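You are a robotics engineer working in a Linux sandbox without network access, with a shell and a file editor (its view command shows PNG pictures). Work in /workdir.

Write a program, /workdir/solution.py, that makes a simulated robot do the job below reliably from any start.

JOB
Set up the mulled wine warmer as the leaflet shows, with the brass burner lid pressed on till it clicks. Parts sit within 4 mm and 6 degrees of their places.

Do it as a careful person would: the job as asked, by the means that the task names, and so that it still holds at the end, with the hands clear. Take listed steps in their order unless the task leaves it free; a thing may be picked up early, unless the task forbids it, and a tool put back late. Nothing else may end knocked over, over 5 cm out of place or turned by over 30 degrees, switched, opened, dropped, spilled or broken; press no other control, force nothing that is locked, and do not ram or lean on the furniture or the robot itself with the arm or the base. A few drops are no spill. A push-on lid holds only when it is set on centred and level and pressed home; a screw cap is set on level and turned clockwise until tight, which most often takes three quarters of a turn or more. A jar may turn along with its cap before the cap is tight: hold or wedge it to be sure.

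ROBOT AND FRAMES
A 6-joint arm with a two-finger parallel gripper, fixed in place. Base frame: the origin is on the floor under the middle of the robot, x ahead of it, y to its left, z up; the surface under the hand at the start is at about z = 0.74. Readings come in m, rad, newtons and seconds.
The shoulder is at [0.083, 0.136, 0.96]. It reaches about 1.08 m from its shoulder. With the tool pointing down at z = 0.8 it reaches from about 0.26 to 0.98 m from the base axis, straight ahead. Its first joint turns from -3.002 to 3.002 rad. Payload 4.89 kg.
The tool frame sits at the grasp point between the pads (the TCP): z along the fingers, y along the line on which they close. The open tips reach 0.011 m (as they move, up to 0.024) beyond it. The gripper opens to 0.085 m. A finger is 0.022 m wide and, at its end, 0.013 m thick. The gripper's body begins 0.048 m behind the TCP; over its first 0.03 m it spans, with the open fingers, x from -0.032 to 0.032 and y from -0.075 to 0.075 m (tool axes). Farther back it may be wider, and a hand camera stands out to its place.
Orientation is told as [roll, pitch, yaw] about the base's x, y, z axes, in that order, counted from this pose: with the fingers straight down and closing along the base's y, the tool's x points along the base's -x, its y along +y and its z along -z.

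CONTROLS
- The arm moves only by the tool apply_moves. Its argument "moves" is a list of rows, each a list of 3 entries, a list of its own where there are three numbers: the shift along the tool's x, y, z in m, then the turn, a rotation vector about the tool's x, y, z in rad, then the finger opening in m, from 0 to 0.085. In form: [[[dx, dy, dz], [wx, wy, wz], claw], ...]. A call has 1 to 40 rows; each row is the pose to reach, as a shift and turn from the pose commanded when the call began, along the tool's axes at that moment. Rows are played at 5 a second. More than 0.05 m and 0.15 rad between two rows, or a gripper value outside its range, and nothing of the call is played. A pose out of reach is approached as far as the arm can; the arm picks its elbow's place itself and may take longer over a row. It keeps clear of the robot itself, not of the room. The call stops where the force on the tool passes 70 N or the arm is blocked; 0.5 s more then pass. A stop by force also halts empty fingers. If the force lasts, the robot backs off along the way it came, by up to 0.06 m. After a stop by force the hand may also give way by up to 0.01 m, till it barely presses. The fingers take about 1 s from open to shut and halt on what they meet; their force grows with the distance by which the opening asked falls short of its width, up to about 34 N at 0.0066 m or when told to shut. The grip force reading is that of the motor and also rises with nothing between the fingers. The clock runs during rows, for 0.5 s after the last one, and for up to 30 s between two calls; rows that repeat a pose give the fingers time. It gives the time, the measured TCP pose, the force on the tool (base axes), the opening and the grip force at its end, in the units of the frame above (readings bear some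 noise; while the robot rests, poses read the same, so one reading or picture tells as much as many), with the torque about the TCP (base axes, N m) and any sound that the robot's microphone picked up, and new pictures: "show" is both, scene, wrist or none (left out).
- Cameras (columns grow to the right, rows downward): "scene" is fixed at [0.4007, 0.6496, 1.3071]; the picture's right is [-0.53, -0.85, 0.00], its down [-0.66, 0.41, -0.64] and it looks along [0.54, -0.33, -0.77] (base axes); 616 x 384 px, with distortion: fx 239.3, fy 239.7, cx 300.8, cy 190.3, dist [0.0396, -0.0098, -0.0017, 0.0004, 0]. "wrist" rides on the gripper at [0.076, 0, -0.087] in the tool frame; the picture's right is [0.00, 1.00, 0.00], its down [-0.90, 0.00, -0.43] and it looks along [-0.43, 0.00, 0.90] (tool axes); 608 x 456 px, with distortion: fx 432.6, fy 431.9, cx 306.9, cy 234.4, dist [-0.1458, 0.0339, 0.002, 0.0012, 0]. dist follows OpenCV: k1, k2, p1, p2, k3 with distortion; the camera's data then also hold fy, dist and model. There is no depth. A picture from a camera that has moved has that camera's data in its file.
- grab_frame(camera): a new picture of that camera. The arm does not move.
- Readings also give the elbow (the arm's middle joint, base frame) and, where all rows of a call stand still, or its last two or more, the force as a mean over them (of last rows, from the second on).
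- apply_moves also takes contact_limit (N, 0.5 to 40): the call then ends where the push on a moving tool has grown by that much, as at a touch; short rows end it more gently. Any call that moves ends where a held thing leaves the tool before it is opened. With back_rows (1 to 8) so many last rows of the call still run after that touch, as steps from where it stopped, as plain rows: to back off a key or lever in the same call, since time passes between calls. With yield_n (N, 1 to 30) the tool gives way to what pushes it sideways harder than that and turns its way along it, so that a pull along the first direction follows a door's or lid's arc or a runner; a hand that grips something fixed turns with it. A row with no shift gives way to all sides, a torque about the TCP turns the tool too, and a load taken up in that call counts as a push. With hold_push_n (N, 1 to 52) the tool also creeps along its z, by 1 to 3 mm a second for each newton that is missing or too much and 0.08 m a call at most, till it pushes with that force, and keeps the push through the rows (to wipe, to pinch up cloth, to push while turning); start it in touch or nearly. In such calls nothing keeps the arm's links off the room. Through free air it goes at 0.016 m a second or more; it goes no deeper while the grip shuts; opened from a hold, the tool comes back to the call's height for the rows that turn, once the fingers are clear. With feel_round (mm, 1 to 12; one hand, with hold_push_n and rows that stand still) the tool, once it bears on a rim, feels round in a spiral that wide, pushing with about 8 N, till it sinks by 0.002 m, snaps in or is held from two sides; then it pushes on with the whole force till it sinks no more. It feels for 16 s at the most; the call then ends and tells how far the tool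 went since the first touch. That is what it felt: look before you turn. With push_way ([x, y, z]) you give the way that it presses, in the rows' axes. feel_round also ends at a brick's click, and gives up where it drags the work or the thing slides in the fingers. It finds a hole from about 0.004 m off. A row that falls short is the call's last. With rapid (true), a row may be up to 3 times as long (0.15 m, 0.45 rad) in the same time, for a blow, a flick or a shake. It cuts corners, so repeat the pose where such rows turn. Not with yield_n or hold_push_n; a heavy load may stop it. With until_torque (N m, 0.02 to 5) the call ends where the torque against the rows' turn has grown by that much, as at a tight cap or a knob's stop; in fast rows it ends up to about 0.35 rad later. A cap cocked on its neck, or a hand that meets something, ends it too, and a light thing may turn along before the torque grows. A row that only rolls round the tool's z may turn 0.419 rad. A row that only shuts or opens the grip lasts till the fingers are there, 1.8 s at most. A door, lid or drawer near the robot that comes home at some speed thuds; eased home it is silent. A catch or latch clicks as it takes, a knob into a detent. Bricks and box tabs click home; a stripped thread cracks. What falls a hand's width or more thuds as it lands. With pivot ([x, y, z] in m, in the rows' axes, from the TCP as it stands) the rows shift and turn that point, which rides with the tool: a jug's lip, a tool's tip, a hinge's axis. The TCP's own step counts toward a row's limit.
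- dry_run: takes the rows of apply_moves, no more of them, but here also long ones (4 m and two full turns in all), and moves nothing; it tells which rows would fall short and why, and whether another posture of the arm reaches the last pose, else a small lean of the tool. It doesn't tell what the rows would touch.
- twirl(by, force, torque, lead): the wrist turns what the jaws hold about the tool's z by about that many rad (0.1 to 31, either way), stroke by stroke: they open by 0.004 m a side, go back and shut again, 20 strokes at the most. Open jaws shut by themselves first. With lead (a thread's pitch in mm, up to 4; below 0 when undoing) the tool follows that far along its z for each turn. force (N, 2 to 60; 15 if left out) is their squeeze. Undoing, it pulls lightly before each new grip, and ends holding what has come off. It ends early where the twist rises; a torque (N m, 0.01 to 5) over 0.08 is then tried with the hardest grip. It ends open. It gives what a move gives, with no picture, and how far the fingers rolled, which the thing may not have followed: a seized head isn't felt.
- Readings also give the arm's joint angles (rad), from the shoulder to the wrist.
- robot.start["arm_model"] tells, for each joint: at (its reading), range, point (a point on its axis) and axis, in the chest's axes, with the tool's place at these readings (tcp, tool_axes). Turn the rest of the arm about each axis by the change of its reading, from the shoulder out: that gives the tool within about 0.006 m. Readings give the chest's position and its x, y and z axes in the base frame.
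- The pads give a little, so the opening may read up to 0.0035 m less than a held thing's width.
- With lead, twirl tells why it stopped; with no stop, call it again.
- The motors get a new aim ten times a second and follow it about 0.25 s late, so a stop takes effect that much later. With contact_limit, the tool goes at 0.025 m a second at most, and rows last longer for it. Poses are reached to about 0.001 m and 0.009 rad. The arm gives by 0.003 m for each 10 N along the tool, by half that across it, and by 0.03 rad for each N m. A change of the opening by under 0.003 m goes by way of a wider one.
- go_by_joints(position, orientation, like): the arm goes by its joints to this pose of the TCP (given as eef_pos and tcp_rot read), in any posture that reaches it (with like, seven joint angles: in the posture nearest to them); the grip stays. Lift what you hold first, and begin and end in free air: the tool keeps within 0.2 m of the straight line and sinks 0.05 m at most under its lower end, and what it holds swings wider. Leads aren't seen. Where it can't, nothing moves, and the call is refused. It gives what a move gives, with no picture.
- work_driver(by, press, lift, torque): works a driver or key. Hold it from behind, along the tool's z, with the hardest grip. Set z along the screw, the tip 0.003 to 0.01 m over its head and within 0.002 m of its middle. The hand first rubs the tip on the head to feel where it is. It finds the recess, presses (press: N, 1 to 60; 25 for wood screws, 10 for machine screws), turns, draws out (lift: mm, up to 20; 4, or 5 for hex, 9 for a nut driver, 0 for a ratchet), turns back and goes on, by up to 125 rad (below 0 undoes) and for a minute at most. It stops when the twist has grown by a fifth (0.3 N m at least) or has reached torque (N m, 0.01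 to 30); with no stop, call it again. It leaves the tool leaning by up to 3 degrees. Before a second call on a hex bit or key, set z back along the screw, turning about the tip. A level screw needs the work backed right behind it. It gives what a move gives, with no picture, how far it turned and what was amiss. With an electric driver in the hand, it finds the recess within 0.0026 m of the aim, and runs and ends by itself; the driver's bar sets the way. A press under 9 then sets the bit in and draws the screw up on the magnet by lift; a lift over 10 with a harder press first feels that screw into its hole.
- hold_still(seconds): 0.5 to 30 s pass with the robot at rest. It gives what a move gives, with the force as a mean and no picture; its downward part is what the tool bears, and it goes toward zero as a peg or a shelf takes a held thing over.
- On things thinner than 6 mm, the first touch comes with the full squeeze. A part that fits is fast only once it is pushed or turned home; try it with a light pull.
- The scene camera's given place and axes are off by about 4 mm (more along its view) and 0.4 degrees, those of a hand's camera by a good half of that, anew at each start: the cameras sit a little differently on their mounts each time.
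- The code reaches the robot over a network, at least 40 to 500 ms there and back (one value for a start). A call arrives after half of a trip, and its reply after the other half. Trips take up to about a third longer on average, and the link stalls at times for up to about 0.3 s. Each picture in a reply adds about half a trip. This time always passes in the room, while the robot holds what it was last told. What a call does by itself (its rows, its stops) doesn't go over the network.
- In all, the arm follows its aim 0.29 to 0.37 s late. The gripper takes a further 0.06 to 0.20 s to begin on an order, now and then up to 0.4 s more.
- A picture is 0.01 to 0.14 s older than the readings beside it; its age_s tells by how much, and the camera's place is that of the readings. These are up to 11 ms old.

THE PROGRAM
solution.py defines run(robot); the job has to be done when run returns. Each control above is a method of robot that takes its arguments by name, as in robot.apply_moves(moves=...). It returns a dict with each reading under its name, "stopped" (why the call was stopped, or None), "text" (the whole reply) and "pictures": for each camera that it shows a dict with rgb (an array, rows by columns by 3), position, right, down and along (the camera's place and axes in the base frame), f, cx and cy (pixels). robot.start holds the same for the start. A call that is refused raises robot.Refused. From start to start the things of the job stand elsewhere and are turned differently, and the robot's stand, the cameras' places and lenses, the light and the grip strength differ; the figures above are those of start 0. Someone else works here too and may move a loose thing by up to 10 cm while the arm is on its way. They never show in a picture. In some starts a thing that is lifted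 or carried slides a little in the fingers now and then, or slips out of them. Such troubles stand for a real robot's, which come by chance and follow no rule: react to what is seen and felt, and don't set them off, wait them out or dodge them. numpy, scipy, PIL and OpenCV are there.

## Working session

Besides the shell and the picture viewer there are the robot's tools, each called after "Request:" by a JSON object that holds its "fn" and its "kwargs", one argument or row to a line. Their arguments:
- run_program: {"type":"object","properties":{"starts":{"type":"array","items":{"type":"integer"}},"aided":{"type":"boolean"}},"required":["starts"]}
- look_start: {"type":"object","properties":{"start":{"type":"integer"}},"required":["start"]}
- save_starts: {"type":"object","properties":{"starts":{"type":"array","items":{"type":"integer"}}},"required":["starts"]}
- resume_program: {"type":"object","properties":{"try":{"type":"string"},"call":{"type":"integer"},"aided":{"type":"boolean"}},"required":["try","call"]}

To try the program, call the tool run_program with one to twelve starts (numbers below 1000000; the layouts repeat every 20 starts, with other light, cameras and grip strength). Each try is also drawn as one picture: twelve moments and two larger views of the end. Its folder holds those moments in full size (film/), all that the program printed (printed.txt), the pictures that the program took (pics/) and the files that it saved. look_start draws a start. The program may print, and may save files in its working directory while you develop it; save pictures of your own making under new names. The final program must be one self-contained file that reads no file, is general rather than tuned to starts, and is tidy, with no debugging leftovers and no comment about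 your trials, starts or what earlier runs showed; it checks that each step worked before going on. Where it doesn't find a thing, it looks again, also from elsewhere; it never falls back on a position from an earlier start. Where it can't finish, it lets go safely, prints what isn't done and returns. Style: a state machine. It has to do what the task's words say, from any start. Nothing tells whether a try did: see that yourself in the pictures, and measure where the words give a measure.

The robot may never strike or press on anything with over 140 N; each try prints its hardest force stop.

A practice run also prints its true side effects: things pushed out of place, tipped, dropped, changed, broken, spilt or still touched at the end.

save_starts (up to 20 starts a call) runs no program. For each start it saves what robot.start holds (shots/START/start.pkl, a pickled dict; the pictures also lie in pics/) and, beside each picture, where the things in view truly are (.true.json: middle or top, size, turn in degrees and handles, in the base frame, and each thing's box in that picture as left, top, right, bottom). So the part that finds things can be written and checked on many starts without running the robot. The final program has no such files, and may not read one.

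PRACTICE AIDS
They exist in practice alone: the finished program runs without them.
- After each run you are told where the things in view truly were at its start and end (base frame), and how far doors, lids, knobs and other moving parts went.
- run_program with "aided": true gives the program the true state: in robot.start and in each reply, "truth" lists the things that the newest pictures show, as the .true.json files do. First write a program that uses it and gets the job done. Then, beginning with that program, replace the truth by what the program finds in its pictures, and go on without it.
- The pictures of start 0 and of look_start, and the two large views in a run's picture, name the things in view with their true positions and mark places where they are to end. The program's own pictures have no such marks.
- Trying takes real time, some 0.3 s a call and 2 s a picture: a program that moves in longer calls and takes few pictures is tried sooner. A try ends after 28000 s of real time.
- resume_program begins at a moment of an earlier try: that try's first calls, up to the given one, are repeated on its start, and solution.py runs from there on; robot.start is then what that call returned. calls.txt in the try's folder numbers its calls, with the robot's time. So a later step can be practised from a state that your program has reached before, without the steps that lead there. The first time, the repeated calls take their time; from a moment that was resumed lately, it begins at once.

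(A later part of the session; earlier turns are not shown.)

```bash
cd /workdir && cat src/f_plan.py
```

```text
# ---------------------------------------------------------------- room to move

WAYS = np.vstack([circle(np.cos(up), np.sin(up), 120) for up in np.radians([-60, -30, 0, 30, 60])] + [-UP, UP])
BERTH = 0.02    # how far the hand and its load keep from other things on their way
WIDE = 0.024    # how much wider than a part the fingers open to take it
NARROW = 0.009  # the same, where room is scarce
PAD = 0.011     # the pads pinch this far beyond the tool's origin
HOUSING = lathe((0.035, -0.055), (0.06, -0.03), (0.06, 0.03), (0.035, 0.055))[::4]
KNUCKLES = box((-0.013, 0.013), (-0.076, 0.076), (-0.1, -0.024))
PALM = [lathe((0.039, -0.048), (0.039, -0.2))[::3],
        box((0.03, 0.097), (-0.016, 0.016), (-0.12, -0.077)),
        box((-0.061, -0.03), (-0.025, 0.025), (-0.12, -0.074))]


def bodies(name, pose):
    return [apply(pose, piece) for piece in SHAPES[name].pieces]


def hand_bodies(pose, pieces):
    """The hand and the wrist, with further pieces that are given in the tool's frame."""
    return [apply(pose, piece) for piece in PALM + pieces] + [HOUSING + joint for joint in wrist_joints(pose)]


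def fingers(opening):
    return [KNUCKLES, *finger_pieces(opening)]


def headroom(pose, pieces):
    """How far the hand stays over the table."""
    return np.vstack(hand_bodies(pose, pieces))[:, 2].min() - TABLE


class Room:
    """Things that stand about, each convex piece as how far it reaches in many directions."""

    def __init__(self, poses):
        self.extents = np.array([(apply(pose, piece) @ WAYS.T).max(0) for name, pose in poses.items()
                                 for piece in SHAPES[name].walls or SHAPES[name].pieces]).reshape(-1, len(WAYS))

    def gaps(self, others):
        """The gap in each direction between each of some other bodies and each of these things."""
        return np.array([(body @ WAYS.T).min(0) for body in others])[:, None] - self.extents

    def gap_to(self, others):
        return self.gaps(others).max(2).min(initial=1.0)

    def gap(self, pose, pieces):
        return self.gap_to(hand_bodies(pose, pieces))

    def least_height(self, pose, pieces):
        """How low the hand may be, here and turned like this, to keep clear of these things and of the table."""
        lacks, rising = BERTH - self.gaps(hand_bodies(pose, pieces)), WAYS[:, 2] > 0
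        lacks = lacks[lacks[..., WAYS[:, 2] == 0].min(2) > 0]
        for_table = BERTH + 0.005 - headroom(pose, pieces)
        return pose[2, 3] + (lacks[:, rising] / WAYS[rising, 2]).min(1).max(initial=for_table)

    def route(self, corners, pieces, lowest):
        """A way by these corners, nowhere higher than it must be. It lingers at both ends, so as not to cut them."""
        start, goal = corners[0], corners[-1]
        poses = [start] + through(start, corners[1:])
        for _ in range(2):
            needs = maximum_filter([max(lowest, self.least_height(pose, pieces)) for pose in poses], 3)
            for end in (start, goal):
                needs = np.maximum(needs, [end[2, 3] - 1.5 * apart(place(pose), place(end)) for pose in poses])
            poses = [within_reach(shifted(pose, (z - pose[2, 3]) * UP)) for pose, z in zip(poses, needs)]
        legs = [through(leg[0], leg[1:], 0.045, 0.145) for leg in ([start, poses[0]], poses, [poses[-1], goal])]
        return [pose for leg in legs for pose in leg + leg[-1:]]


def risk(poses, held):
    """How far and how high a way takes a held part."""
    feet = np.array([place(pose @ held) for pose in poses])
    return np.linalg.norm(np.diff(feet, axis=0), axis=1) @ (feet[1:, 2] - TABLE + 0.02)


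def backed(pose, by):
    """The hand drawn back along its fingers."""
    return pose @ rigid([0, 0, -by])


def awkwardness(pose):
    """What speaks against a pose of the hand: a far roll, a stretched arm."""
    return 0.06 * wrist_roll(pose) ** 2 + 10 * max(0.0, stretch(pose) - 0.95)


def tightness(gap, least=0.001):
    """What speaks against a gap between the hand and other things."""
    return 40 * max(0.0, 0.025 - gap) + 100 * max(0.0, 0.008 - gap) if gap > least else np.inf


def cheapest(options, further):
    """From (cost, option) pairs, the options in the order of their full cost.

    further gives the rest of an option's cost, and is called only where that matters.
    """
    queue = [(cost, number, False, option) for number, (cost, option) in enumerate(options)]
    heapify(queue)
    while queue:
        cost, number, rated, option = heappop(queue)
        if rated:
            yield option
        elif (more := further(option)) < np.inf:
            heappush(queue, (cost + more, number, True, option))


@dataclass
class Step:
    """One step of the leaflet."""
    part: str
    task: str
    base: str               # what the part rests on
    rise: float             # its underside over that of its base
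    entry: float            # how far over its seat it still touches nothing
    pinch: tuple            # how high over its underside it is pinched, and how wide it is there
    waist: tuple            # the same, for a part that has tipped over
    lean: float             # how far the hand may lean at the seat
    squeeze: float = 0.0026  # how much narrower the fingers are asked to shut
    touch: float = 3.5      # the push that tells of the seat, in newtons
    topples: tuple = ()     # a tilt from which it falls onto its underside, and how high it is let go for that

    @property
    def shape(self):
        return SHAPES[self.part]

    @property
    def turns(self):
        """The turns about the vertical at which the part may be set down."""
        return np.arange(0, 2 * np.pi - 0.01, self.shape.period or np.pi / 24)

    @property
    def probes(self):
        """Offsets from the seat at which to try it, one after the other."""
        ways = np.radians([90, 270, 30, 210, 150, 330])
        turns = [level(0 * UP, yaw) for yaw in (0.02, -0.02) if self.shape.period]
        return [np.eye(4), *(rigid(0.0015 * heading(way)) for way in ways), *turns,
                *(rigid(0.0028 * heading(way + np.pi / 2)) for way in ways)]

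    @property
    def level(self):
        """The height of its underside over the table, once in its place."""
        return self.rise + sum(step.level for step in STEPS if step.part == self.base)

    def grasps(self, pose):
        """Ways to grasp the part: what speaks against each, the pose of the hand and the width between its pads."""
        return sorted(self.righting_grasps(pose) if is_tipped(pose) else self.upright_grasps(pose),
                      key=lambda grasp: grasp[0])

    def upright_grasps(self, pose):
        height, width = self.pinch
        for lean, yaw in product((0.0, 0.15, -0.15, 0.3, -0.3, 0.45, -0.45, 0.6, -0.6), np.arange(24) * np.pi / 12):
            for side, cost in self.pinches(wrap(yaw, np.pi)):
                pinch = (height + 0.008 * abs(lean)) * UP + side * heading(yaw + np.pi / 2)
                cost += 2 * abs(lean) + (abs(lean) > self.lean + 0.01)
                yield cost, pose @ backed(hand_at(pinch, yaw, lean), PAD), width

    def pinches(self, askew):
        """How far beside its middle the part may be pinched by a hand turned this much from its length.

        The kettle is pinched at its wall, best with a handle between the fingers and the camera.
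        """
        if self.part == "kettle":
            return [(side, abs(askew - np.sign(side) * np.pi / 4)) for side in (-0.059, 0.059) if abs(askew) < 0.8]
        if self.part == "cradle":
            return [(0.0, 0.6 * abs(askew) + 3 * (abs(askew) > 0.55))]
        return [(0.0, 0.0)]

    def righting_grasps(self, pose):
        """The hand leans toward the part's top, and stands it up by leaning the other way.

        A grasp that can't do so may still take the part out of a tight place.
        """
        for (waist, width, cost), lean in product(self.waists(pose), np.arange(-14, 13) * 0.075):
            hand = backed(hand_at(0 * UP, 0.0, lean), PAD)
            lift = max(0.0, 0.003 - headroom(waist @ hand, fingers(width)))
            hand = waist @ shifted(hand, lift * UP)
            if lift < min(0.01, 0.006 / np.cos(lean)) and Room({self.part: pose}).gap(hand, []) > 0.002:
                held = self.squared(inverse(hand) @ pose)
                for rest in self.rests(held, width)[:1]:
                    cost += 0.3 * (lean > 0) + 3 * (tilt_of(rest) > tilt_of(pose) - 0.5)
                    yield cost + lean ** 2 + lean_of(rest @ inverse(held)) ** 2, hand, width

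    def waists(self, pose):
        """Where a tipped part can be pinched: frames with y from pad to pad, each with its width and its cost."""
        height, width = self.waist
        length, over = self.shape.corners[:, 2].max(), turn([np.pi, 0, 0])
        if self.part == "kettle":
            for side, yaw in product((1, -1), (0.0, np.pi)):
                wall = pose @ rigid([0, side * 0.048, height], turn([-side * np.pi / 2, 0, 0]))
                yield wall @ level(0 * UP, yaw), width, 0.0
            return
        if is_lying(pose):
            along = level(place(pose), bearing(pose[:3, 2])) @ nudge([0, 0, 0, 0, tilt_of(pose) - np.pi / 2, 0])
            for yaw in (0.0, np.pi):
                for roll in (0.0, 0.15, -0.15, 0.3, -0.3):
                    yield along @ level([height, 0, 0], yaw) @ nudge([0, 0, 0, roll, 0, 0]), width, 4 * abs(roll)
                if length + WIDE < OPEN:
                    yield along @ level([length / 2, 0, 0], yaw + np.pi / 2), length, 0.5
            return
        for yaw in self.turns[::max(1, len(self.turns) // 16)]:
            yield pose @ rigid(height * UP, over) @ level(0 * UP, yaw), width, 0.0
            for end in (-0.06, 0.06) * (self.part == "cradle"):
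                yield pose @ rigid([end, 0, 0.002], over) @ level(0 * UP, yaw), 0.0234, 4.0

    def squared(self, held):
        """A round part's pose in the hand, spun to have its x axis in one plane with the fingers."""
        return held if self.shape.period else held @ level(0 * UP, bearing(held[2, :3]))

    def rests(self, held, width):
        """Poses over the origin in which the hand could leave the part on the table, the most upright first."""
        rests = []
        for tilt, height in sorted([(0.0, 0.0), *self.topples, *product(self.shape.tipped, [0.0])]):
            for sign in (1, -1):
                rest = self.shape.resting(sign * tilt, TABLE + height)
                hand = rest @ inverse(held)
                if lean_of(hand) < 1.25 and headroom(hand, fingers(width)) > 0.001:
                    rests.append(rest)
                    break
        return rests


STEPS = [
    Step("cup", "the fuel cup in the stand's ring", base="stand", rise=0.010, entry=0.011,
         pinch=(0.024, 0.0478), waist=(0.021, 0.0478), lean=0.15),
    Step("lid", "the burner lid pressed onto the cup", base="cup", rise=0.028, entry=0.011,
         pinch=(0.025, 0.0316), waist=(0.005, 0.0545), lean=0.1, topples=((1.08, 0.016),)),
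    Step("kettle", "the kettle in the forks", base="stand", rise=0.073, entry=0.028,
         pinch=(0.063, 0.0052), waist=(0.04, 0.08), lean=0.3, squeeze=0.0052, touch=6.0, topples=((0.5, 0.002),)),
    Step("basket", "the spice basket in the kettle's ring", base="kettle", rise=0.004, entry=0.011,
         pinch=(0.053, 0.0397), waist=(0.03, 0.039), lean=0.45),
    Step("cradle", "the sugar cradle across the kettle", base="kettle", rise=0.080, entry=0.022,
         pinch=(0.014, 0.0547), waist=(0.008, 0.0547), lean=0.6, topples=((1.0, 0.016),)),
    Step("loaf", "the sugar loaf in the cradle", base="cradle", rise=0.003, entry=0.019,
         pinch=(0.052, 0.0405), waist=(0.04, 0.042), lean=0.6, squeeze=0.0034),
]
```

```bash
cd /workdir && sed -n 1,340p src/g_job.py
```

```text
# ---------------------------------------------------------------- the job

HIGH = 1.16             # from here the hand surveys the table
FAR = 0.19              # from this far back it looks at a part before it grasps it
NEAR = 0.065            # and then from this far
LOOSE = 0.014           # how much wider than a part the fingers open to leave it
LEANING = (0.55, 0.85)  # tilts at which a long part is sought when it isn't found at rest


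class Trouble(Exception):
    """A step went wrong; the machine goes on in the given state."""

    def __init__(self, what, state):
        super().__init__(what)
        self.state = state


class Job:
    """The state machine. Each state is a method that returns the next state."""

    TROUBLES = 12       # for each step

    def __init__(self, robot):
        self.robot = robot
        self.arm = Arm(robot)
        self.mount = np.zeros(6)
        self.poses = {}         # where things were seen last
        self.built = []         # the parts that are in their places
        self.held = None        # the held part's pose in the tool's frame
        self.past_load = None   # a view in that frame, less what the part hides
        self.hand = None        # the pose that the hand is making for
        self.target = None      # and that for the held part
        self.width = None       # the part's width where it is pinched
        self.before = None      # a view of the warmer without the part
        self.area = None        # the outline of what is known to be table
        self.space = None       # and of where there is no wall
        self.failed = []        # poses of the hand that were tried for this part in vain
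        self.mistaken = []      # sightings of it that a closer look didn't bear out
        self.reviewed = False   # whether the warmer was checked since
        self.troubles = 0

    @property
    def step(self):
        return STEPS[len(self.built)]

    @property
    def anchor(self):
        """The largest thing in sight that tells where the warmer is."""
        return "kettle" if "kettle" in self.built else "stand"

    def run(self, state):
        while state:
            try:
                state = state()
            except (Trouble, self.robot.Refused) as trouble:
                print(f"{trouble}.")
                self.troubles += 1
                state = getattr(trouble, "state", self.back_off) if self.troubles <= self.TROUBLES else self.give_up

    # ------------------------------------------------------------ moving

    def room(self, *left_out):
        return Room({name: pose for name, pose in self.poses.items() if name not in left_out})

    def load(self):
        return [] if self.held is None else bodies(self.step.part, self.held)

    def exposure(self, hand):
        """What speaks against a pose with the hand or the wrist out where there may be a wall."""
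        if self.space is None:
            return 0.0
        out = max(beyond(self.space, point) for point in (place(hand), wrist_joints(hand)[0]))
        return (max(0.0, out - 0.05) / 0.04) ** 2

    def moved_freely(self, done):
        """Checks a move through free air."""
        if self.held is not None and not self.arm.holds:
            self.held = None
            raise Trouble(f"The {self.step.part} slipped out of the fingers", self.recover)
        if not done:
            raise Trouble("The arm didn't get where it was sent", self.back_off)

    def route(self, *corners, lowest=TABLE):
        room = self.room() if self.held is None else self.room(self.step.part)
        pieces = fingers(max(self.arm.claw, self.arm.opening)) + self.load()
        return room.route([*corners[:-1], within_reach(corners[-1])], pieces, lowest)

    def routes(self, goal):
        """Ways to a pose, the best first. An empty hand stays high; a load goes low, and round things where it can."""
        start = self.arm.aim
        if self.held is None:
            heights = sorted((start[2, 3], goal[2, 3]), reverse=True)
            return (self.route(start, goal, lowest=max(z, 1.12 * ("leaflet" not in self.poses))) for z in heights)
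        line, aside = path(start, goal), heading(bearing(place(goal) - place(start)) + np.pi / 2)
        vias = [shifted(line[len(line) * k // 3], by * aside) for k in (1, 2) for by in (-0.14, -0.07, 0.07, 0.14)]
        detours = [self.route(start, via, goal) for via in vias
                   if apart(place(start), place(goal)) > 0.15 and beyond(self.area, place(via)) < 0 and reachable(via)]
        return iter(sorted([self.route(start, goal), *detours], key=lambda poses: risk(poses, self.held)))

    def travel(self, *goals):
        """Goes to the first of these poses that the arm can get to; if it is stopped, it comes back the way it went."""
        arm, start = self.arm, self.arm.aim
        routes = chain.from_iterable(map(self.routes, goals))
        best = next(routes)
        poses = next(filter(arm.can_play, chain([best], routes)), best)
        done = arm.play(poses, **(dict(contact_limit=15) if self.exposure(poses[-1]) > 0.25 else {}))
        if not done and (self.held is None or arm.holds):
            reached = np.argmin([np.abs(pose - arm.aim).max() for pose in poses])
            arm.play(through(arm.aim, poses[:reached][::-1] + [start]))
            self.failed.append(self.hand)
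        self.moved_freely(done)

    def placing_hand(self, rise=0.0):
        return shifted(self.target @ inverse(self.held), rise * UP)

    def lower(self, entry):
        """Lines the part up over its target and lowers it till it bears; gives how high it stayed."""
        self.moved_freely(self.arm.land(self.placing_hand(entry)))
        self.arm.lift(-entry - 0.006, 0.0012, contact_limit=self.step.touch)
        self.moved_freely(True)
        return self.arm.pose[2, 3] - self.placing_hand()[2, 3]

    def let_go(self):
        self.poses[self.step.part] = self.target
        self.held = None
        self.arm.grip(self.arm.opening + LOOSE)

    def set_aside(self):
        """Leaves the part on the table, as nearly upright as the hold allows."""
        self.target = self.choose_spot()
        self.hand = self.placing_hand()
        self.gauge_hold(self.look_from(self.placing_hand(0.04)))
        self.moved_freely(self.arm.move(self.placing_hand(0.014), 0.013))
        if not on_table(self.step.shape, self.target):
            self.moved_freely(self.arm.move(self.placing_hand(), 0.003))
        elif self.lower(0.01) > 0.008:
            self.arm.lift(0.03)
            raise Trouble(f"The {self.step.part} met something on the table", self.put_down)
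        self.let_go()
        self.moved_freely(self.arm.move(within_reach(backed(self.arm.aim, 0.1)), 0.015))

    # ------------------------------------------------------------ seeing

    def look(self):
        picture = self.robot.grab_frame(camera="wrist")["pictures"]["wrist"]
        return View(picture, self.mount, self.arm.pose, self.arm.opening)

    def look_from(self, *goals):
        self.travel(*goals)
        return self.look()

    def look_about(self, goal):
        """A view from a pose or, where the robot's own body bars that, from nearer to the space ahead of it."""
        inward, room = ([0.55, 0.0, 0.0] - place(goal)) * [1, 1, 0], self.room()
        others = [shifted(goal, share * inward) for share in (0.15, 0.3, 0.45, 0.6)]
        for hand in others:
            hand[2, 3] = max(hand[2, 3], room.least_height(hand, fingers(OPEN)))
        return self.look_from(goal, *others)

    @staticmethod
    def lookouts(middle, turns, lean=0.22):
        """Poses from which the camera looks all round a point."""
        point = middle * min(1.0, 0.6 / apart(middle, 0 * UP))
        return [hand_at([*point[:2], HIGH], bearing(point) + np.radians(by), lean) for by in turns]

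    def lookout_toward(self, spot):
        """A pose for a better look at a doubtful spot, which stays near the stand."""
        middle = place(self.poses["stand"])
        way = bearing(spot - middle)
        point = middle + heading(way) * np.clip(apart(spot, middle) - 0.12, 0.0, 0.32)
        return hand_at([*point[:2], 1.08], way)

    def over_stand(self, z=1.09):
        """Two poses of the hand over the stand, its camera clear of the forks."""
        middle = place(self.poses["stand"])
        yaw = arm_bearing(middle)
        yaw += wrap(yaw_of(self.poses["stand"]) + np.pi / 2 - yaw, np.pi)
        return [hand_at([*middle[:2], z], yaw + by) for by in (0.0, -np.sign(yaw - arm_bearing(middle)) * 2.0)]

    def free_for(self, name):
        """Tells of places on the table whether a thing could stand there."""
        def allowed(spots):
            free = apart(spots, ARM_AXIS) < 1.15
            if "stand" in self.poses:
                free &= apart(spots, place(self.poses["stand"])) < 0.75
            for other, pose in self.poses.items():
                x, y, _ = np.moveaxis(apply(inverse(pose), spots), -1, 0)
                if other == "leaflet":
                    free &= (other == name) | (y < 0) | (abs(x + 0.134) > 0.22)
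                elif other != name and name != "stand":
                    free &= np.hypot(x, y) > 0.035
            return free
        return allowed

    def find(self, name, views):
        toward = place(self.poses["stand"]) if name == "leaflet" else None
        return best_of(sightings_in(views, SHAPES[name], self.free_for(name), toward=toward), SURE + 0.05)

    def sightings_of(self, name, views, lookouts):
        """Sightings of a standing thing: in the views, from nearer to doubtful spots, and from each lookout."""
        lookouts, doubted = list(lookouts), []
        while True:
            found = self.find(name, views)
            if found:
                yield found
            is_new = found and found.score > HINT and all(apart(place(found.pose), spot) > 0.02 for spot in doubted)
            if is_new and len(doubted) < 4 and "stand" in self.poses:
                doubted.append(place(found.pose))
                views = [self.look_about(self.lookout_toward(doubted[-1]))]
            elif lookouts:
                views = [self.look_about(lookouts.pop(0))]
            else:
                return

    def seek(self, name, views, lookouts):
        """Finds a standing thing, by one sure sighting or by three fair ones that agree."""
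        fair = []
        for found in self.sightings_of(name, views, lookouts):
            if found.score >= SEEN:
                if found.score >= SURE or sum(travelled(name, found.pose, pose) < 0.008 for pose in fair) >= 2:
                    self.poses[name] = found.pose
                    return True
                fair.append(found.pose)
        return False

    def fallen(self, views, spot, reach, tilts=None):
        """Sightings of the part near a spot, any way up, first on the table and then on the warmer."""
        step, middle, free = self.step, place(self.poses["stand"]), self.free_for(self.step.part)
        known = [body for name, pose in self.poses.items() for body in bodies(name, pose)]
        past_known = [view.past(known) for view in views]
        searches = [(past_known, lambda spots: free(spots) & (apart(spots, spot) < reach), 0.0)]
        around = 0.115 + step.shape.corners[:, 0].max()
        if reach < 0.2 and apart(spot, middle) < reach + around:
            heights = dict.fromkeys([round(step.level, 2), 0.01, *(0.08, 0.15) * ("kettle" in self.built)])
            searches += [(views, lambda spots: apart(spots, middle) < around, height) for height in heights]
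        for (seen_in, allowed, height), tilt in product(searches, tilts or (0.0, *step.shape.tipped)):
            if tilt < 2 or height < 0.02 or height > 0.1:
                for found in sightings_in(seen_in, step.shape, allowed, tilt, TABLE + height,
                                          PERCHED if height else ON_TABLE):
                    if self.is_credible(found):
                        yield found

    def is_credible(self, found):
        """Whether a sighting is no known mistake and, if it is off the table, is new and leans on something."""
        step, pose = self.step, found.pose
        if not on_table(step.shape, pose):
            lies_free = step.shape.roll and is_lying(pose) and abs(step.shape.bottom(pose) - TABLE) < 0.012
            if self.room(step.part).gap_to(bodies(step.part, pose)) > 0.012 and not lies_free:
                return False
            if self.before and agreement(self.before, step.shape, pose, True)[0] > found.score - 0.25:
                return False
        return all(travelled(step.part, pose, other) > 0.008 for other in self.mistaken)

    def identify(self, views, spot, reach):
        """The best sighting of the part near a spot; where none is certain, it may be leaning on something."""
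        sightings = []
        for found in self.fallen(views, spot, reach):
            if found.score >= CERTAIN:
                return found
            sightings.append(found)
        if self.step.shape.period and all(found.score < SURE for found in sightings):
            sightings += islice((found for found in self.fallen(views, spot, reach, LEANING) if found.score >= SURE), 1)
        if not sightings:
            return None
        sightings.sort(key=lambda found: -found.score)
        best = self.or_askew(sightings[0], views, [found.pose for found in sightings[:3]])
        return best_of(chain([best], sightings_spun(views, self.step.shape, best.pose)), CERTAIN)

    def or_askew(self, found, views, poses):
        """A sighting or, where that fits clearly better, the part tilted from one of these poses."""
        askew = (tilted for pose in poses for tilted in sightings_askew(views, self.step.shape, pose))
        tilted = best_of(filter(self.is_credible, askew), CERTAIN)
        return tilted if tilted and tilted.score > found.score + 0.08 else found

    def examine(self, spot, reach):
        """Looks closely at a spot from two sides; tells whether the part was found there."""
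        middle, room = place(self.poses["stand"]), self.room()
        if apart(spot, middle) < 0.14:
            hands = self.over_stand()
        else:
            hands = []
            for yaw in bearing(spot - [*self.area.mean((0, 1)), 0.0]) + np.array([-0.7, 0.7]):
                point = spot - heading(yaw) * max(0.03, beyond(self.area, spot) + 0.03)
                hands.append(max((within_reach(hand_at([*point[:2], z], yaw)) for z in (0.96, 1.01, 1.06, 1.11)),
                                 key=lambda hand: min(room.gap(hand, fingers(OPEN)), 0.05)))
        found = self.identify([self.look_about(hand) for hand in hands], spot, reach)
        if found and found.score >= SEEN:
            self.poses[self.step.part] = found.pose
        return self.step.part in self.poses

    def in_place(self, pose, enough):
        """Looks from above whether the part sits level in its seat, near this pose."""
        step = self.step
        views = map(self.look_from, self.over_stand(max(0.96, pose[2, 3] + step.pinch[0] + 0.15)))
        found = best_of((settle(step.shape, pose, [view], ON_TABLE, (8, 5, 3, 2, 2)) for view in views), SURE)
        if found.score < enough or travelled(step.part, self.seat_pose(), found.pose) > 0.004:
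            return False
        self.poses[step.part] = found.pose
        return True

    def follow(self, view, earlier=()):
        """Finds the part afresh in a near view; tells whether it is still where it was."""
        name, shape, pose = self.step.part, self.step.shape, self.poses[self.step.part]
        found = best_of(sightings_near(view, shape, pose, freedom(shape, pose), self.free_for(name)), SURE)
        may_lean = self.room(name).gap_to(bodies(name, found.pose)) < 0.003
        if found.score < (CERTAIN if may_lean else SEEN):
            found = self.or_askew(found, [view, *earlier], [pose])
        if found.score < SEEN:
            self.failed.append(self.hand)
            self.mistaken += [pose] * (not on_table(shape, pose))
            raise Trouble(f"The {name} isn't where it was", self.search)
        slack = 0.012 if not earlier else 0.003 if on_table(shape, found.pose) else 0.007
        stayed = travelled(name, pose, found.pose) < slack
        if stayed:
            found = settle(shape, found.pose, [view, *earlier], freedom(shape, found.pose))
        self.poses[name] = found.pose
        return stayed

    def gauge_hold(self, view):
        """Looks whether the part has slid, swung or turned between the fingers."""
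        name, shape, near = self.step.part, self.step.shape, view.from_hand()
        if name == "kettle":
            self.held = after_swing(near, shape, self.held)
        else:
            self.held = after_slide(near, shape, self.held, -view.hand[2, :3])
        if shape.period:
            self.held = after_spin(near, shape, self.held)
        self.poses[name] = view.hand @ self.held
        self.past_load = near.past(self.load())

    def look_past_load(self, name):
        """A view of a thing from a point that is low and on the way to the seat."""
        view, points = self.past_load, apply(self.poses[name], SHAPES[name].corners)
        here, over, room = self.arm.aim, self.placing_hand(self.step.entry + 0.02), self.room(self.step.part)
        rated = []
        for shift in box(*[np.arange(-5, 6) * 0.04] * 2, (0.0, 0.04, 0.09, 0.15)):
            hand = shifted(over, shift)
            if reachable(hand) and beyond(self.area, place(hand @ self.held)) < 0:
                seen = view.index(view.project(points, hand @ view.pose))[2].mean()
                way = apart(place(here), place(hand)) + np.linalg.norm(shift)
```

```bash
cd /workdir && sed -n 341,700p src/g_job.py
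```

```text
                rated.append((2 * max(0.0, 0.5 - seen) + 0.5 * way + shift[2], hand))
        roomy = (pair for pair in sorted(rated, key=lambda pair: pair[0])
                 if room.gap(pair[1], fingers(self.arm.opening) + self.load()) > BERTH)
        hands = cheapest(islice(roomy, 10),
                         lambda hand: 10 * risk(self.route(here, hand) + self.route(hand, over), self.held))
        view = self.look_from(*islice(hands, 3), shifted(over, 0.15 * UP))
        self.gauge_hold(view)
        return view.past(bodies(self.step.part, self.poses[self.step.part]))

    # ------------------------------------------------------------ choosing

    def first_in_reach(self, options, hands, lack):
        """The first option whose poses of the hand the arm can get through, else the very first.

        hands gives an option's poses; lack is the trouble to raise where there is no option at all.
        """
        barred, first = [], next(options, None)
        if first is None:
            raise lack
        for option in islice(chain([first], options), 200):
            start, *further = map(within_reach, hands(option))
            forearm = wrist_joints(start)[2]
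            if all(np.linalg.norm(forearm - other) > 0.03 for other in barred):
                if any(self.arm.can_play(poses + through(start, further)) for poses in islice(self.routes(start), 2)):
                    return option
                barred.append(forearm)
        return first

    def choose_grasp(self):
        """The hand's pose at the part, the part's width there, and the fingers' opening: less where room is scarce."""
        step, pose, room = self.step, self.poses[self.step.part], self.room(self.step.part)
        overlap = max(0.0, 0.003 - room.gap_to(bodies(step.part, pose)))

        def crowding(grasp):
            hand, pieces = grasp[0], fingers(grasp[2])
            if room.gap(hand, pieces) < 0.001:
                return np.inf
            coming = [within_reach(backed(hand, by)) for by in (0.0, 0.02, 0.045, 0.075, 0.11, 0.15, FAR)]
            leaving = [within_reach(shifted(backed(hand, 0.045), z * UP)) for z in (0.0, 0.04, 0.08, 0.12)]
            gaps = [room.gap_to(bodies(step.part, on @ inverse(hand) @ pose)) + overlap for on in leaving]
            return tightness(min(gaps + [room.gap(on, pieces) for on in coming + leaving]))

        options = []
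        for cost, hand, width in step.grasps(pose):
            if reachable(hand) and reachable(backed(hand, NEAR)):
                cost += self.doubt(hand) + self.exposure(backed(hand, FAR)) + awkwardness(backed(hand, NEAR))
                options += [(cost, (hand, width, width + WIDE)), (cost + 0.8, (hand, width, width + NARROW))]
        lack = Trouble(f"There is no room to grasp the {step.part}", self.search)
        return self.first_in_reach(cheapest(options, crowding), lambda grasp: [backed(grasp[0], FAR), grasp[0]], lack)

    def doubt(self, hand):
        """How often a pose like this one has failed."""
        return sum(np.abs(hand - other).max() < 0.2 for other in self.failed if other is not None)

    def seat_pose(self):
        """Where the part belongs: on its base, turned like the stand, with its play used toward the middle."""
        stand = self.poses["stand"]
        x, y, _ = 0.75 * apply(inverse(stand), place(self.poses[self.step.base]))
        return stand @ rigid([x, 0.0 if self.step.part == "cradle" else y, self.step.level])

    def choose_turn(self):
        """The part on its seat, turned so as to leave the hand most room."""
        step, loose = self.step, fingers(self.arm.opening + LOOSE)
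        around, under = self.room(step.part, *self.built), self.room(step.part)

        def crowding(hand):
            gaps = [under.gap(hand, [KNUCKLES])] + [around.gap(shifted(hand, z * UP), loose) for z in (0.0, 0.04, 0.08)]
            return tightness(min(gaps), 0.004)

        hands = [self.seat_pose() @ level(0 * UP, yaw) @ inverse(self.held) for yaw in step.turns]
        options = [(awkwardness(hand), hand) for hand in hands
                   if reachable(hand) and (step.part != "lid" or lean_of(hand) < 0.1)]
        lack = Trouble(f"The {step.part} needs another hold", self.put_down)
        hand = self.first_in_reach(cheapest(options, crowding), lambda hand: [shifted(hand, 0.07 * UP), hand], lack)
        return hand @ self.held

    def choose_spot(self):
        """The part on a free spot of the table, near by, where it is easy to grasp anew."""
        step, room, here = self.step, self.room(self.step.part), self.arm.aim
        spots = grid(0.5, 0.05) + place(self.poses["stand"]) * [1, 1, 0]
        spots = [spot for spot in spots if beyond(self.area, spot) < -0.03]

        def crowding(hands):
            if not all(map(reachable, hands)):
                return np.inf
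            gap = min(room.gap(hands[0], self.load()), *(room.gap(hand, fingers(OPEN)) for hand in hands))
            strain = max(self.exposure(hand) + 10 * max(0.0, abs(stretch(hand) - 0.65) - 0.2) for hand in hands)
            return strain + tightness(gap - 0.025, -0.02) + awkwardness(hands[0]) + self.doubt(hands[0])

        options = []
        for rank, rest in enumerate(step.rests(self.held, self.width)):
            holds = [rest @ inverse(self.held), backed(rest @ inverse(self.held), 0.1)]
            if is_tipped(rest) and on_table(step.shape, rest):
                holds += [backed(hand, by) for _, hand, _ in step.grasps(rest)[:1] for by in (FAR, 0.0)]
            for spot, yaw in product(spots, np.arange(12) * np.pi / 6):
                hands = [level(spot, yaw) @ hold for hold in holds]
                way = apart(spot, place(here)) + 0.1 * abs(wrist_roll(hands[0]) - wrist_roll(here))
                options.append((3 * rank + way + 2 * max(0.0, abs(bearing(spot)) - 1.0), hands))
        lack = Trouble(f"There is no room to put the {step.part} down", self.back_off)
        return self.first_in_reach(cheapest(options, crowding), lambda hands: hands, lack)[0] @ self.held

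    # ------------------------------------------------------------ states

    def get_ready(self):
        self.arm.unfold()
        return self.survey

    def survey(self):
        """Finds the stand, gauges the hand's camera on it, and finds all the rest."""
        self.poses.clear()
        scene = View(self.robot.grab_frame(camera="scene")["pictures"]["scene"])
        if not self.seek("stand", [scene], self.lookouts(place(self.arm.pose), (0, 60, 120, -60, -120))):
            raise Trouble("The stand wasn't found", self.survey)
        middle = place(self.poses["stand"])
        views = [self.look_about(pose) for pose in self.lookouts(middle, (70, 20, -30, -80, -130))]
        found = best_of((found for view in views[1:] if (found := self.find("stand", [view]))), CERTAIN)
        if not found or found.score < SEEN:
            raise Trouble("The stand isn't where it seemed to be", self.survey)
        self.poses["stand"], = fit([(SHAPES["stand"], found.pose, views)], ON_TABLE, (9, 6, 4, 3, 2), self.mount)
        middle = place(self.poses["stand"])
        more = self.lookouts(middle, (-100, -50, 0, 50, 100, 150), 0.4) + self.lookouts(middle, (150, 50, -50, -150), 0)
        for name in ("leaflet", "kettle", "cup", "lid", "basket", "loaf", "cradle"):
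            self.seek(name, views, more)
        near = [self.look_from(hand_at([*middle[:2], 1.0], bearing(middle) + by)) for by in (-1.6, 1.4)]
        stand, = fit([(SHAPES["stand"], self.poses["stand"], views + near)], ON_TABLE, (5, 4, 3, 2, 2), self.mount)
        if min(agreement(view, SHAPES["stand"], stand)[0] for view in near) < SURE:
            raise Trouble("The stand has moved", self.survey)
        self.poses["stand"] = stand
        corners = [body for name, pose in self.poses.items() for body in bodies(name, pose)]
        self.area = outline_of(corners)
        self.space = outline_of([*corners, self.robot.start["eef_pos"], box((0.0, 0.3), (-0.3, 0.3), [0.0])])
        return self.begin

    def begin(self):
        """Starts on a step."""
        self.failed, self.mistaken, self.reviewed, self.troubles = [], [], False, 0
        self.before = self.look_from(self.over_stand()[0])
        return self.approach

    def search(self):
        """Looks for the part where it was last, then all over the table."""
        name, middle = self.step.part, place(self.poses["stand"])
        last = self.poses.pop(name, None)
        self.arm.claw = OPEN
        if not any(self.examine(*spot) for spot in self.likely_spots(middle if last is None else place(last))):
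            self.mistaken.clear()
            self.troubles += 3
            raise Trouble(f"The {name} wasn't found", self.search)
        seat = self.seat_pose()
        if name != "lid" and travelled(name, seat, self.poses[name]) < 0.008 and self.in_place(seat, SURE):
            return self.accept
        return self.review if on_table(self.step.shape, self.poses[name]) and not self.reviewed else self.approach

    def likely_spots(self, last):
        """Spots to be examined, each with how far around it; the hand looks about for them as they are needed."""
        middle, doubted = place(self.poses["stand"]), []
        yield last, 0.16
        for lookout in self.lookouts(middle, (-30, -80, 20, -130, 70, 120)) + self.lookouts(middle, (180, 60, -60), 0):
            sightings = self.fallen([self.look_about(lookout)], middle, 0.75)
            for found in sorted(sightings, key=lambda found: -found.score)[:2]:
                spot = place(found.pose)
                is_new = all(apart(spot, other) > 0.06 for other in doubted)
                if is_new and found.score > HINT + max(0.0, beyond(self.area, spot)):
                    doubted.append(spot)
                    yield spot, 0.08
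        yield middle, 0.16

    def review(self):
        """After a mishap, looks whether the warmer has shifted and whether its topmost part is still in place."""
        views = [self.look_from(hand) for hand in self.over_stand()]
        shape, pose = SHAPES[self.anchor], self.poses[self.anchor]
        found = best_of((found for view in views for found in sightings_near(view, shape, pose, ON_TABLE)), SURE)
        found = settle(shape, found.pose, views)
        if found.score >= SEEN and travelled(self.anchor, pose, found.pose) > 0.0015:
            for name in ["stand", *self.built]:
                self.poses[name] = found.pose @ inverse(pose) @ self.poses[name]
        if self.built:
            top = self.built.pop()
            if not self.in_place(self.poses[top], SEEN):
                self.before = None
                raise Trouble(f"The {top} is out of its place", self.search)
            self.built.append(top)
        self.reviewed = True
        return self.approach

    def approach(self):
        """Brings the open hand just over the part, checking twice where the part is."""
        step = self.step
        if step.part not in self.poses:
            return self.search
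        self.arm.claw = OPEN
        self.hand, self.width, claw = self.choose_grasp()
        view = self.look_from(backed(self.hand, FAR))
        self.realign(view)
        self.arm.claw = claw
        self.moved_freely(self.arm.move(backed(self.hand, NEAR)))
        self.realign(self.look(), [view])
        return self.grasp

    def realign(self, view, earlier=()):
        """Takes the grasp along with the part, if that is nearly where it was; a round part's spin tells nothing."""
        name, before = self.step.part, self.poses[self.step.part]
        if not self.follow(view, earlier):
            if self.troubles > 1:
                self.failed.append(self.hand)
            raise Trouble(f"The {name} has moved", self.approach)
        after = self.poses[name]
        if not self.step.shape.period:
            after = after @ level(0 * UP, yaw_of(inverse(after) @ before))
        self.hand = after @ inverse(before) @ self.hand

    def grasp(self):
        """Lowers the fingers round the part, shuts them gently and lifts it a little."""
        step, arm, pose, claw = self.step, self.arm, self.poses[self.step.part], self.arm.claw
        if not arm.land(self.hand, step=0.005, contact_limit=5):
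            self.failed.append(self.hand)
            raise Trouble(f"The fingers didn't get round the {step.part}", self.back_off)
        found = settle(step.shape, pose, [self.look()], freedom(step.shape, pose), (8, 5, 3, 2))
        if found.score < 0.35 or travelled(step.part, pose, found.pose) > 0.004:
            raise Trouble(f"The {step.part} isn't between the fingers", self.back_off)
        arm.grip(self.width - step.squeeze)
        if not arm.holds or arm.opening > self.width + 0.003:
            arm.grip(claw)
            self.failed.append(self.hand)
            raise Trouble(f"The fingers didn't shut on the {step.part} as they should", self.back_off)
        self.held = step.squared(inverse(arm.pose) @ pose)
        self.held[1, 3] -= place(inverse(arm.pose) @ self.hand)[1]
        self.moved_freely(arm.move(backed(arm.aim, 0.045), 0.012))
        self.gauge_hold(self.look())
        return self.carry if on_table(step.shape, pose) and not is_tipped(pose) else self.put_down

    def put_down(self):
        """Sets the part on the table, to take a better hold of it."""
        self.set_aside()
        raise Trouble(f"The {self.step.part} was set down for a new hold", self.search)

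    def carry(self):
        """Carries the part to a point near its seat, and looks whether the warmer is still where it was."""
        self.target = self.choose_turn()
        name, pose = self.anchor, self.poses[self.anchor]
        view = self.look_past_load(name)
        found, = fit([(SHAPES[name], pose, [view])], IN_PLACE)
        is_there = agreement(view, SHAPES[name], found)[0] >= HINT and travelled(name, pose, found) <= 0.003
        if not is_there and not self.reviewed:
            raise Trouble(f"The {name} isn't where it was", self.put_down)
        return self.seat

    def seat(self):
        """Lowers the part into its seat; where it stays on the rim, tries again a little to each side."""
        step = self.step
        self.target = middle = self.choose_turn()
        self.travel(self.placing_hand(step.entry + 0.02))
        self.moved_freely(self.arm.move(self.placing_hand(step.entry + 0.004), 0.008))
        self.arm.grip(0.0)
        self.gauge_hold(self.look())
        for offset in step.probes:
            self.target = middle @ offset
            for _ in range(2):
                held, short = self.held, self.lower(step.entry)
                if -0.0055 < short < (0.0048 if step.part == "lid" else 0.0035):
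                    return self.press if step.part == "lid" else self.check
                self.moved_freely(self.arm.lift(max(0.004, step.entry - short), 0.005))
                self.gauge_hold(self.look())
                has_slid = travelled(step.part, held, self.held) > 0.002
                if short > 0 and not has_slid:
                    break
        self.moved_freely(self.arm.lift(0.02))
        self.reviewed = False
        raise Trouble(f"The {step.part} didn't go into its seat", self.put_down)

    def press(self):
        """Presses the lid home till it clicks."""
        arm = self.arm
        arm.heard = ""
        arm.play([arm.aim] * 15, hold_push_n=45)
        arm.unload()
        if not any(sound in arm.heard for sound in ("snap", "click")):
            arm.lift(0.03, 0.005)
            raise Trouble("The lid didn't click", self.carry)
        return self.check

    def check(self):
        """Lets go and looks whether the part sits where it belongs."""
        step, seat = self.step, self.target
        self.let_go()
        self.moved_freely(self.arm.lift(0.07))
        self.arm.claw = OPEN
        if not self.in_place(seat, SEEN) and step.part != "lid":
            self.reviewed = False
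            raise Trouble(f"The {step.part} isn't seen in its place", self.search)
        return self.accept

    def accept(self):
        self.built.append(self.step.part)
        return self.begin if len(self.built) < len(STEPS) else self.finish

    def back_off(self):
        """Draws the hand back and, if it is empty, turns it fingers down, which frees a folded wrist."""
        arm = self.arm
        arm.move(within_reach(backed(arm.aim, NEAR)), 0.013, contact_limit=15)
        self.moved_freely(True)
        if self.held is not None:
            return self.carry
        if lean_of(arm.aim) > 0.5:
            upright, room = hand_at(place(arm.aim), arm_bearing(place(arm.aim)) + wrist_roll(arm.aim)), self.room()
            upright[2, 3] = max(upright[2, 3], room.least_height(upright, fingers(OPEN)))
            arm.play(room.route([arm.aim, within_reach(upright)], fingers(OPEN), TABLE), contact_limit=15)
        return self.survey if self.area is None else self.approach

    def recover(self):
        """Takes the hand up and away from a part that has fallen."""
        self.poses[self.step.part] = level([*place(self.arm.pose)[:2], TABLE])
        self.reviewed = False
        self.arm.grip(self.arm.opening + LOOSE)
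        self.arm.move(within_reach(shifted(backed(self.arm.aim, 0.08), 0.04 * UP)), 0.02)
        return self.search

    def finish(self):
        self.arm.lift(0.02)
        print("The mulled wine warmer is set up.")

    def give_up(self):
        """Puts down what the hand holds, clears the work and tells what is left to do."""
        arm = self.arm
        try:
            if self.held is not None:
                self.set_aside()
        except (Trouble, self.robot.Refused) as trouble:
            print(f"{trouble}.")
        if self.held is not None:
            arm.lift(TABLE - arm.aim[2, 3], 0.005, contact_limit=self.step.touch)
            self.let_go()
        arm.lift(max(0.0, 1.05 - arm.aim[2, 3]), contact_limit=10)
        print("Not done: " + "; ".join(step.task for step in STEPS[len(self.built):]) + ".")


def run(robot):
    job = Job(robot)
    job.run(job.get_ready)
```

```bash
cd /workdir && awk 'length>120{print FILENAME": "FNR}' solution.py; python3 - <<'E'
import ast,re,collections
src=open('solution.py').read()
t=ast.parse(src)
names=collections.Counter(re.findall(r'[A-Za-z_][A-Za-z_0-9]*',src))
defs=[]
for n in ast.walk(t):
    if isinstance(n,(ast.FunctionDef,ast.ClassDef)): defs.append(n.name)
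    if isinstance(n,ast.Assign):
        for x in n.targets:
            for y in ast.walk(x):
                if isinstance(y,ast.Name): defs.append(y.id)
                if isinstance(y,ast.Attribute): defs.append(y.attr)
    if isinstance(n,(ast.Import,ast.ImportFrom)):
        defs+= [a.asname or a.name for a in n.names]
print([d for d in set(defs) if names[d]<2])
print(re.findall(r'.*(?:open\(|imwrite|truth|pickle|os\.|sleep|TODO|debug).*',src))
E
cat lg.sh; tail -30 runs/046_start449/printed.txt | cut -c1-200; tail -30 runs/046_start450/printed.txt | cut -c1-200
```

```text
[]
[]
#!/bin/sh
# usage: lg.sh run from_pattern nlines
sed -n "/$2/,\$p" /workdir/runs/$1/log.txt | grep -E "==|!!|HELD|FOLLOW|CHECKED|contact|hold_push|STOP|HEARD|SHORT|NOTE|INDUCED|LANDED|FOUND" | sed -E 's/the force on the tool changed.*//; s/apply_moves //; s/ cpu [0-9]+//; s/ r=\[[^]]*\]//; s/ +/ /g; s/\.0 / /g' | cut -c1-190 | head -${3:-40}
The kettle was turned over (induced).
The kettle isn't between the fingers.
The kettle was set down for a new hold.
The fingers didn't get round the cradle.
The cradle has moved.
The cradle slipped (induced).
There is no room to grasp the cradle.
There is no room to grasp the cradle.
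There is no room to grasp the cradle.
There is no room to grasp the cradle.
There is no room to grasp the cradle.
There is no room to grasp the cradle.
There is no room to grasp the cradle.
There is no room to grasp the cradle.
There is no room to grasp the cradle.
There is no room to grasp the cradle.
There is no room to grasp the cradle.
There is no room to grasp the cradle.
Not done: the sugar cradle across the kettle; the sugar loaf in the cradle.
The kettle slipped out of the fingers.
The kettle was turned over (induced).
The kettle was set down for a new hold.
The cradle slipped (induced).
The fingers didn't shut on the cradle as they should.
The cradle was set down for a new hold.
The cradle slipped (induced).
The cradle was set down for a new hold.
The mulled wine warmer is set up.
```

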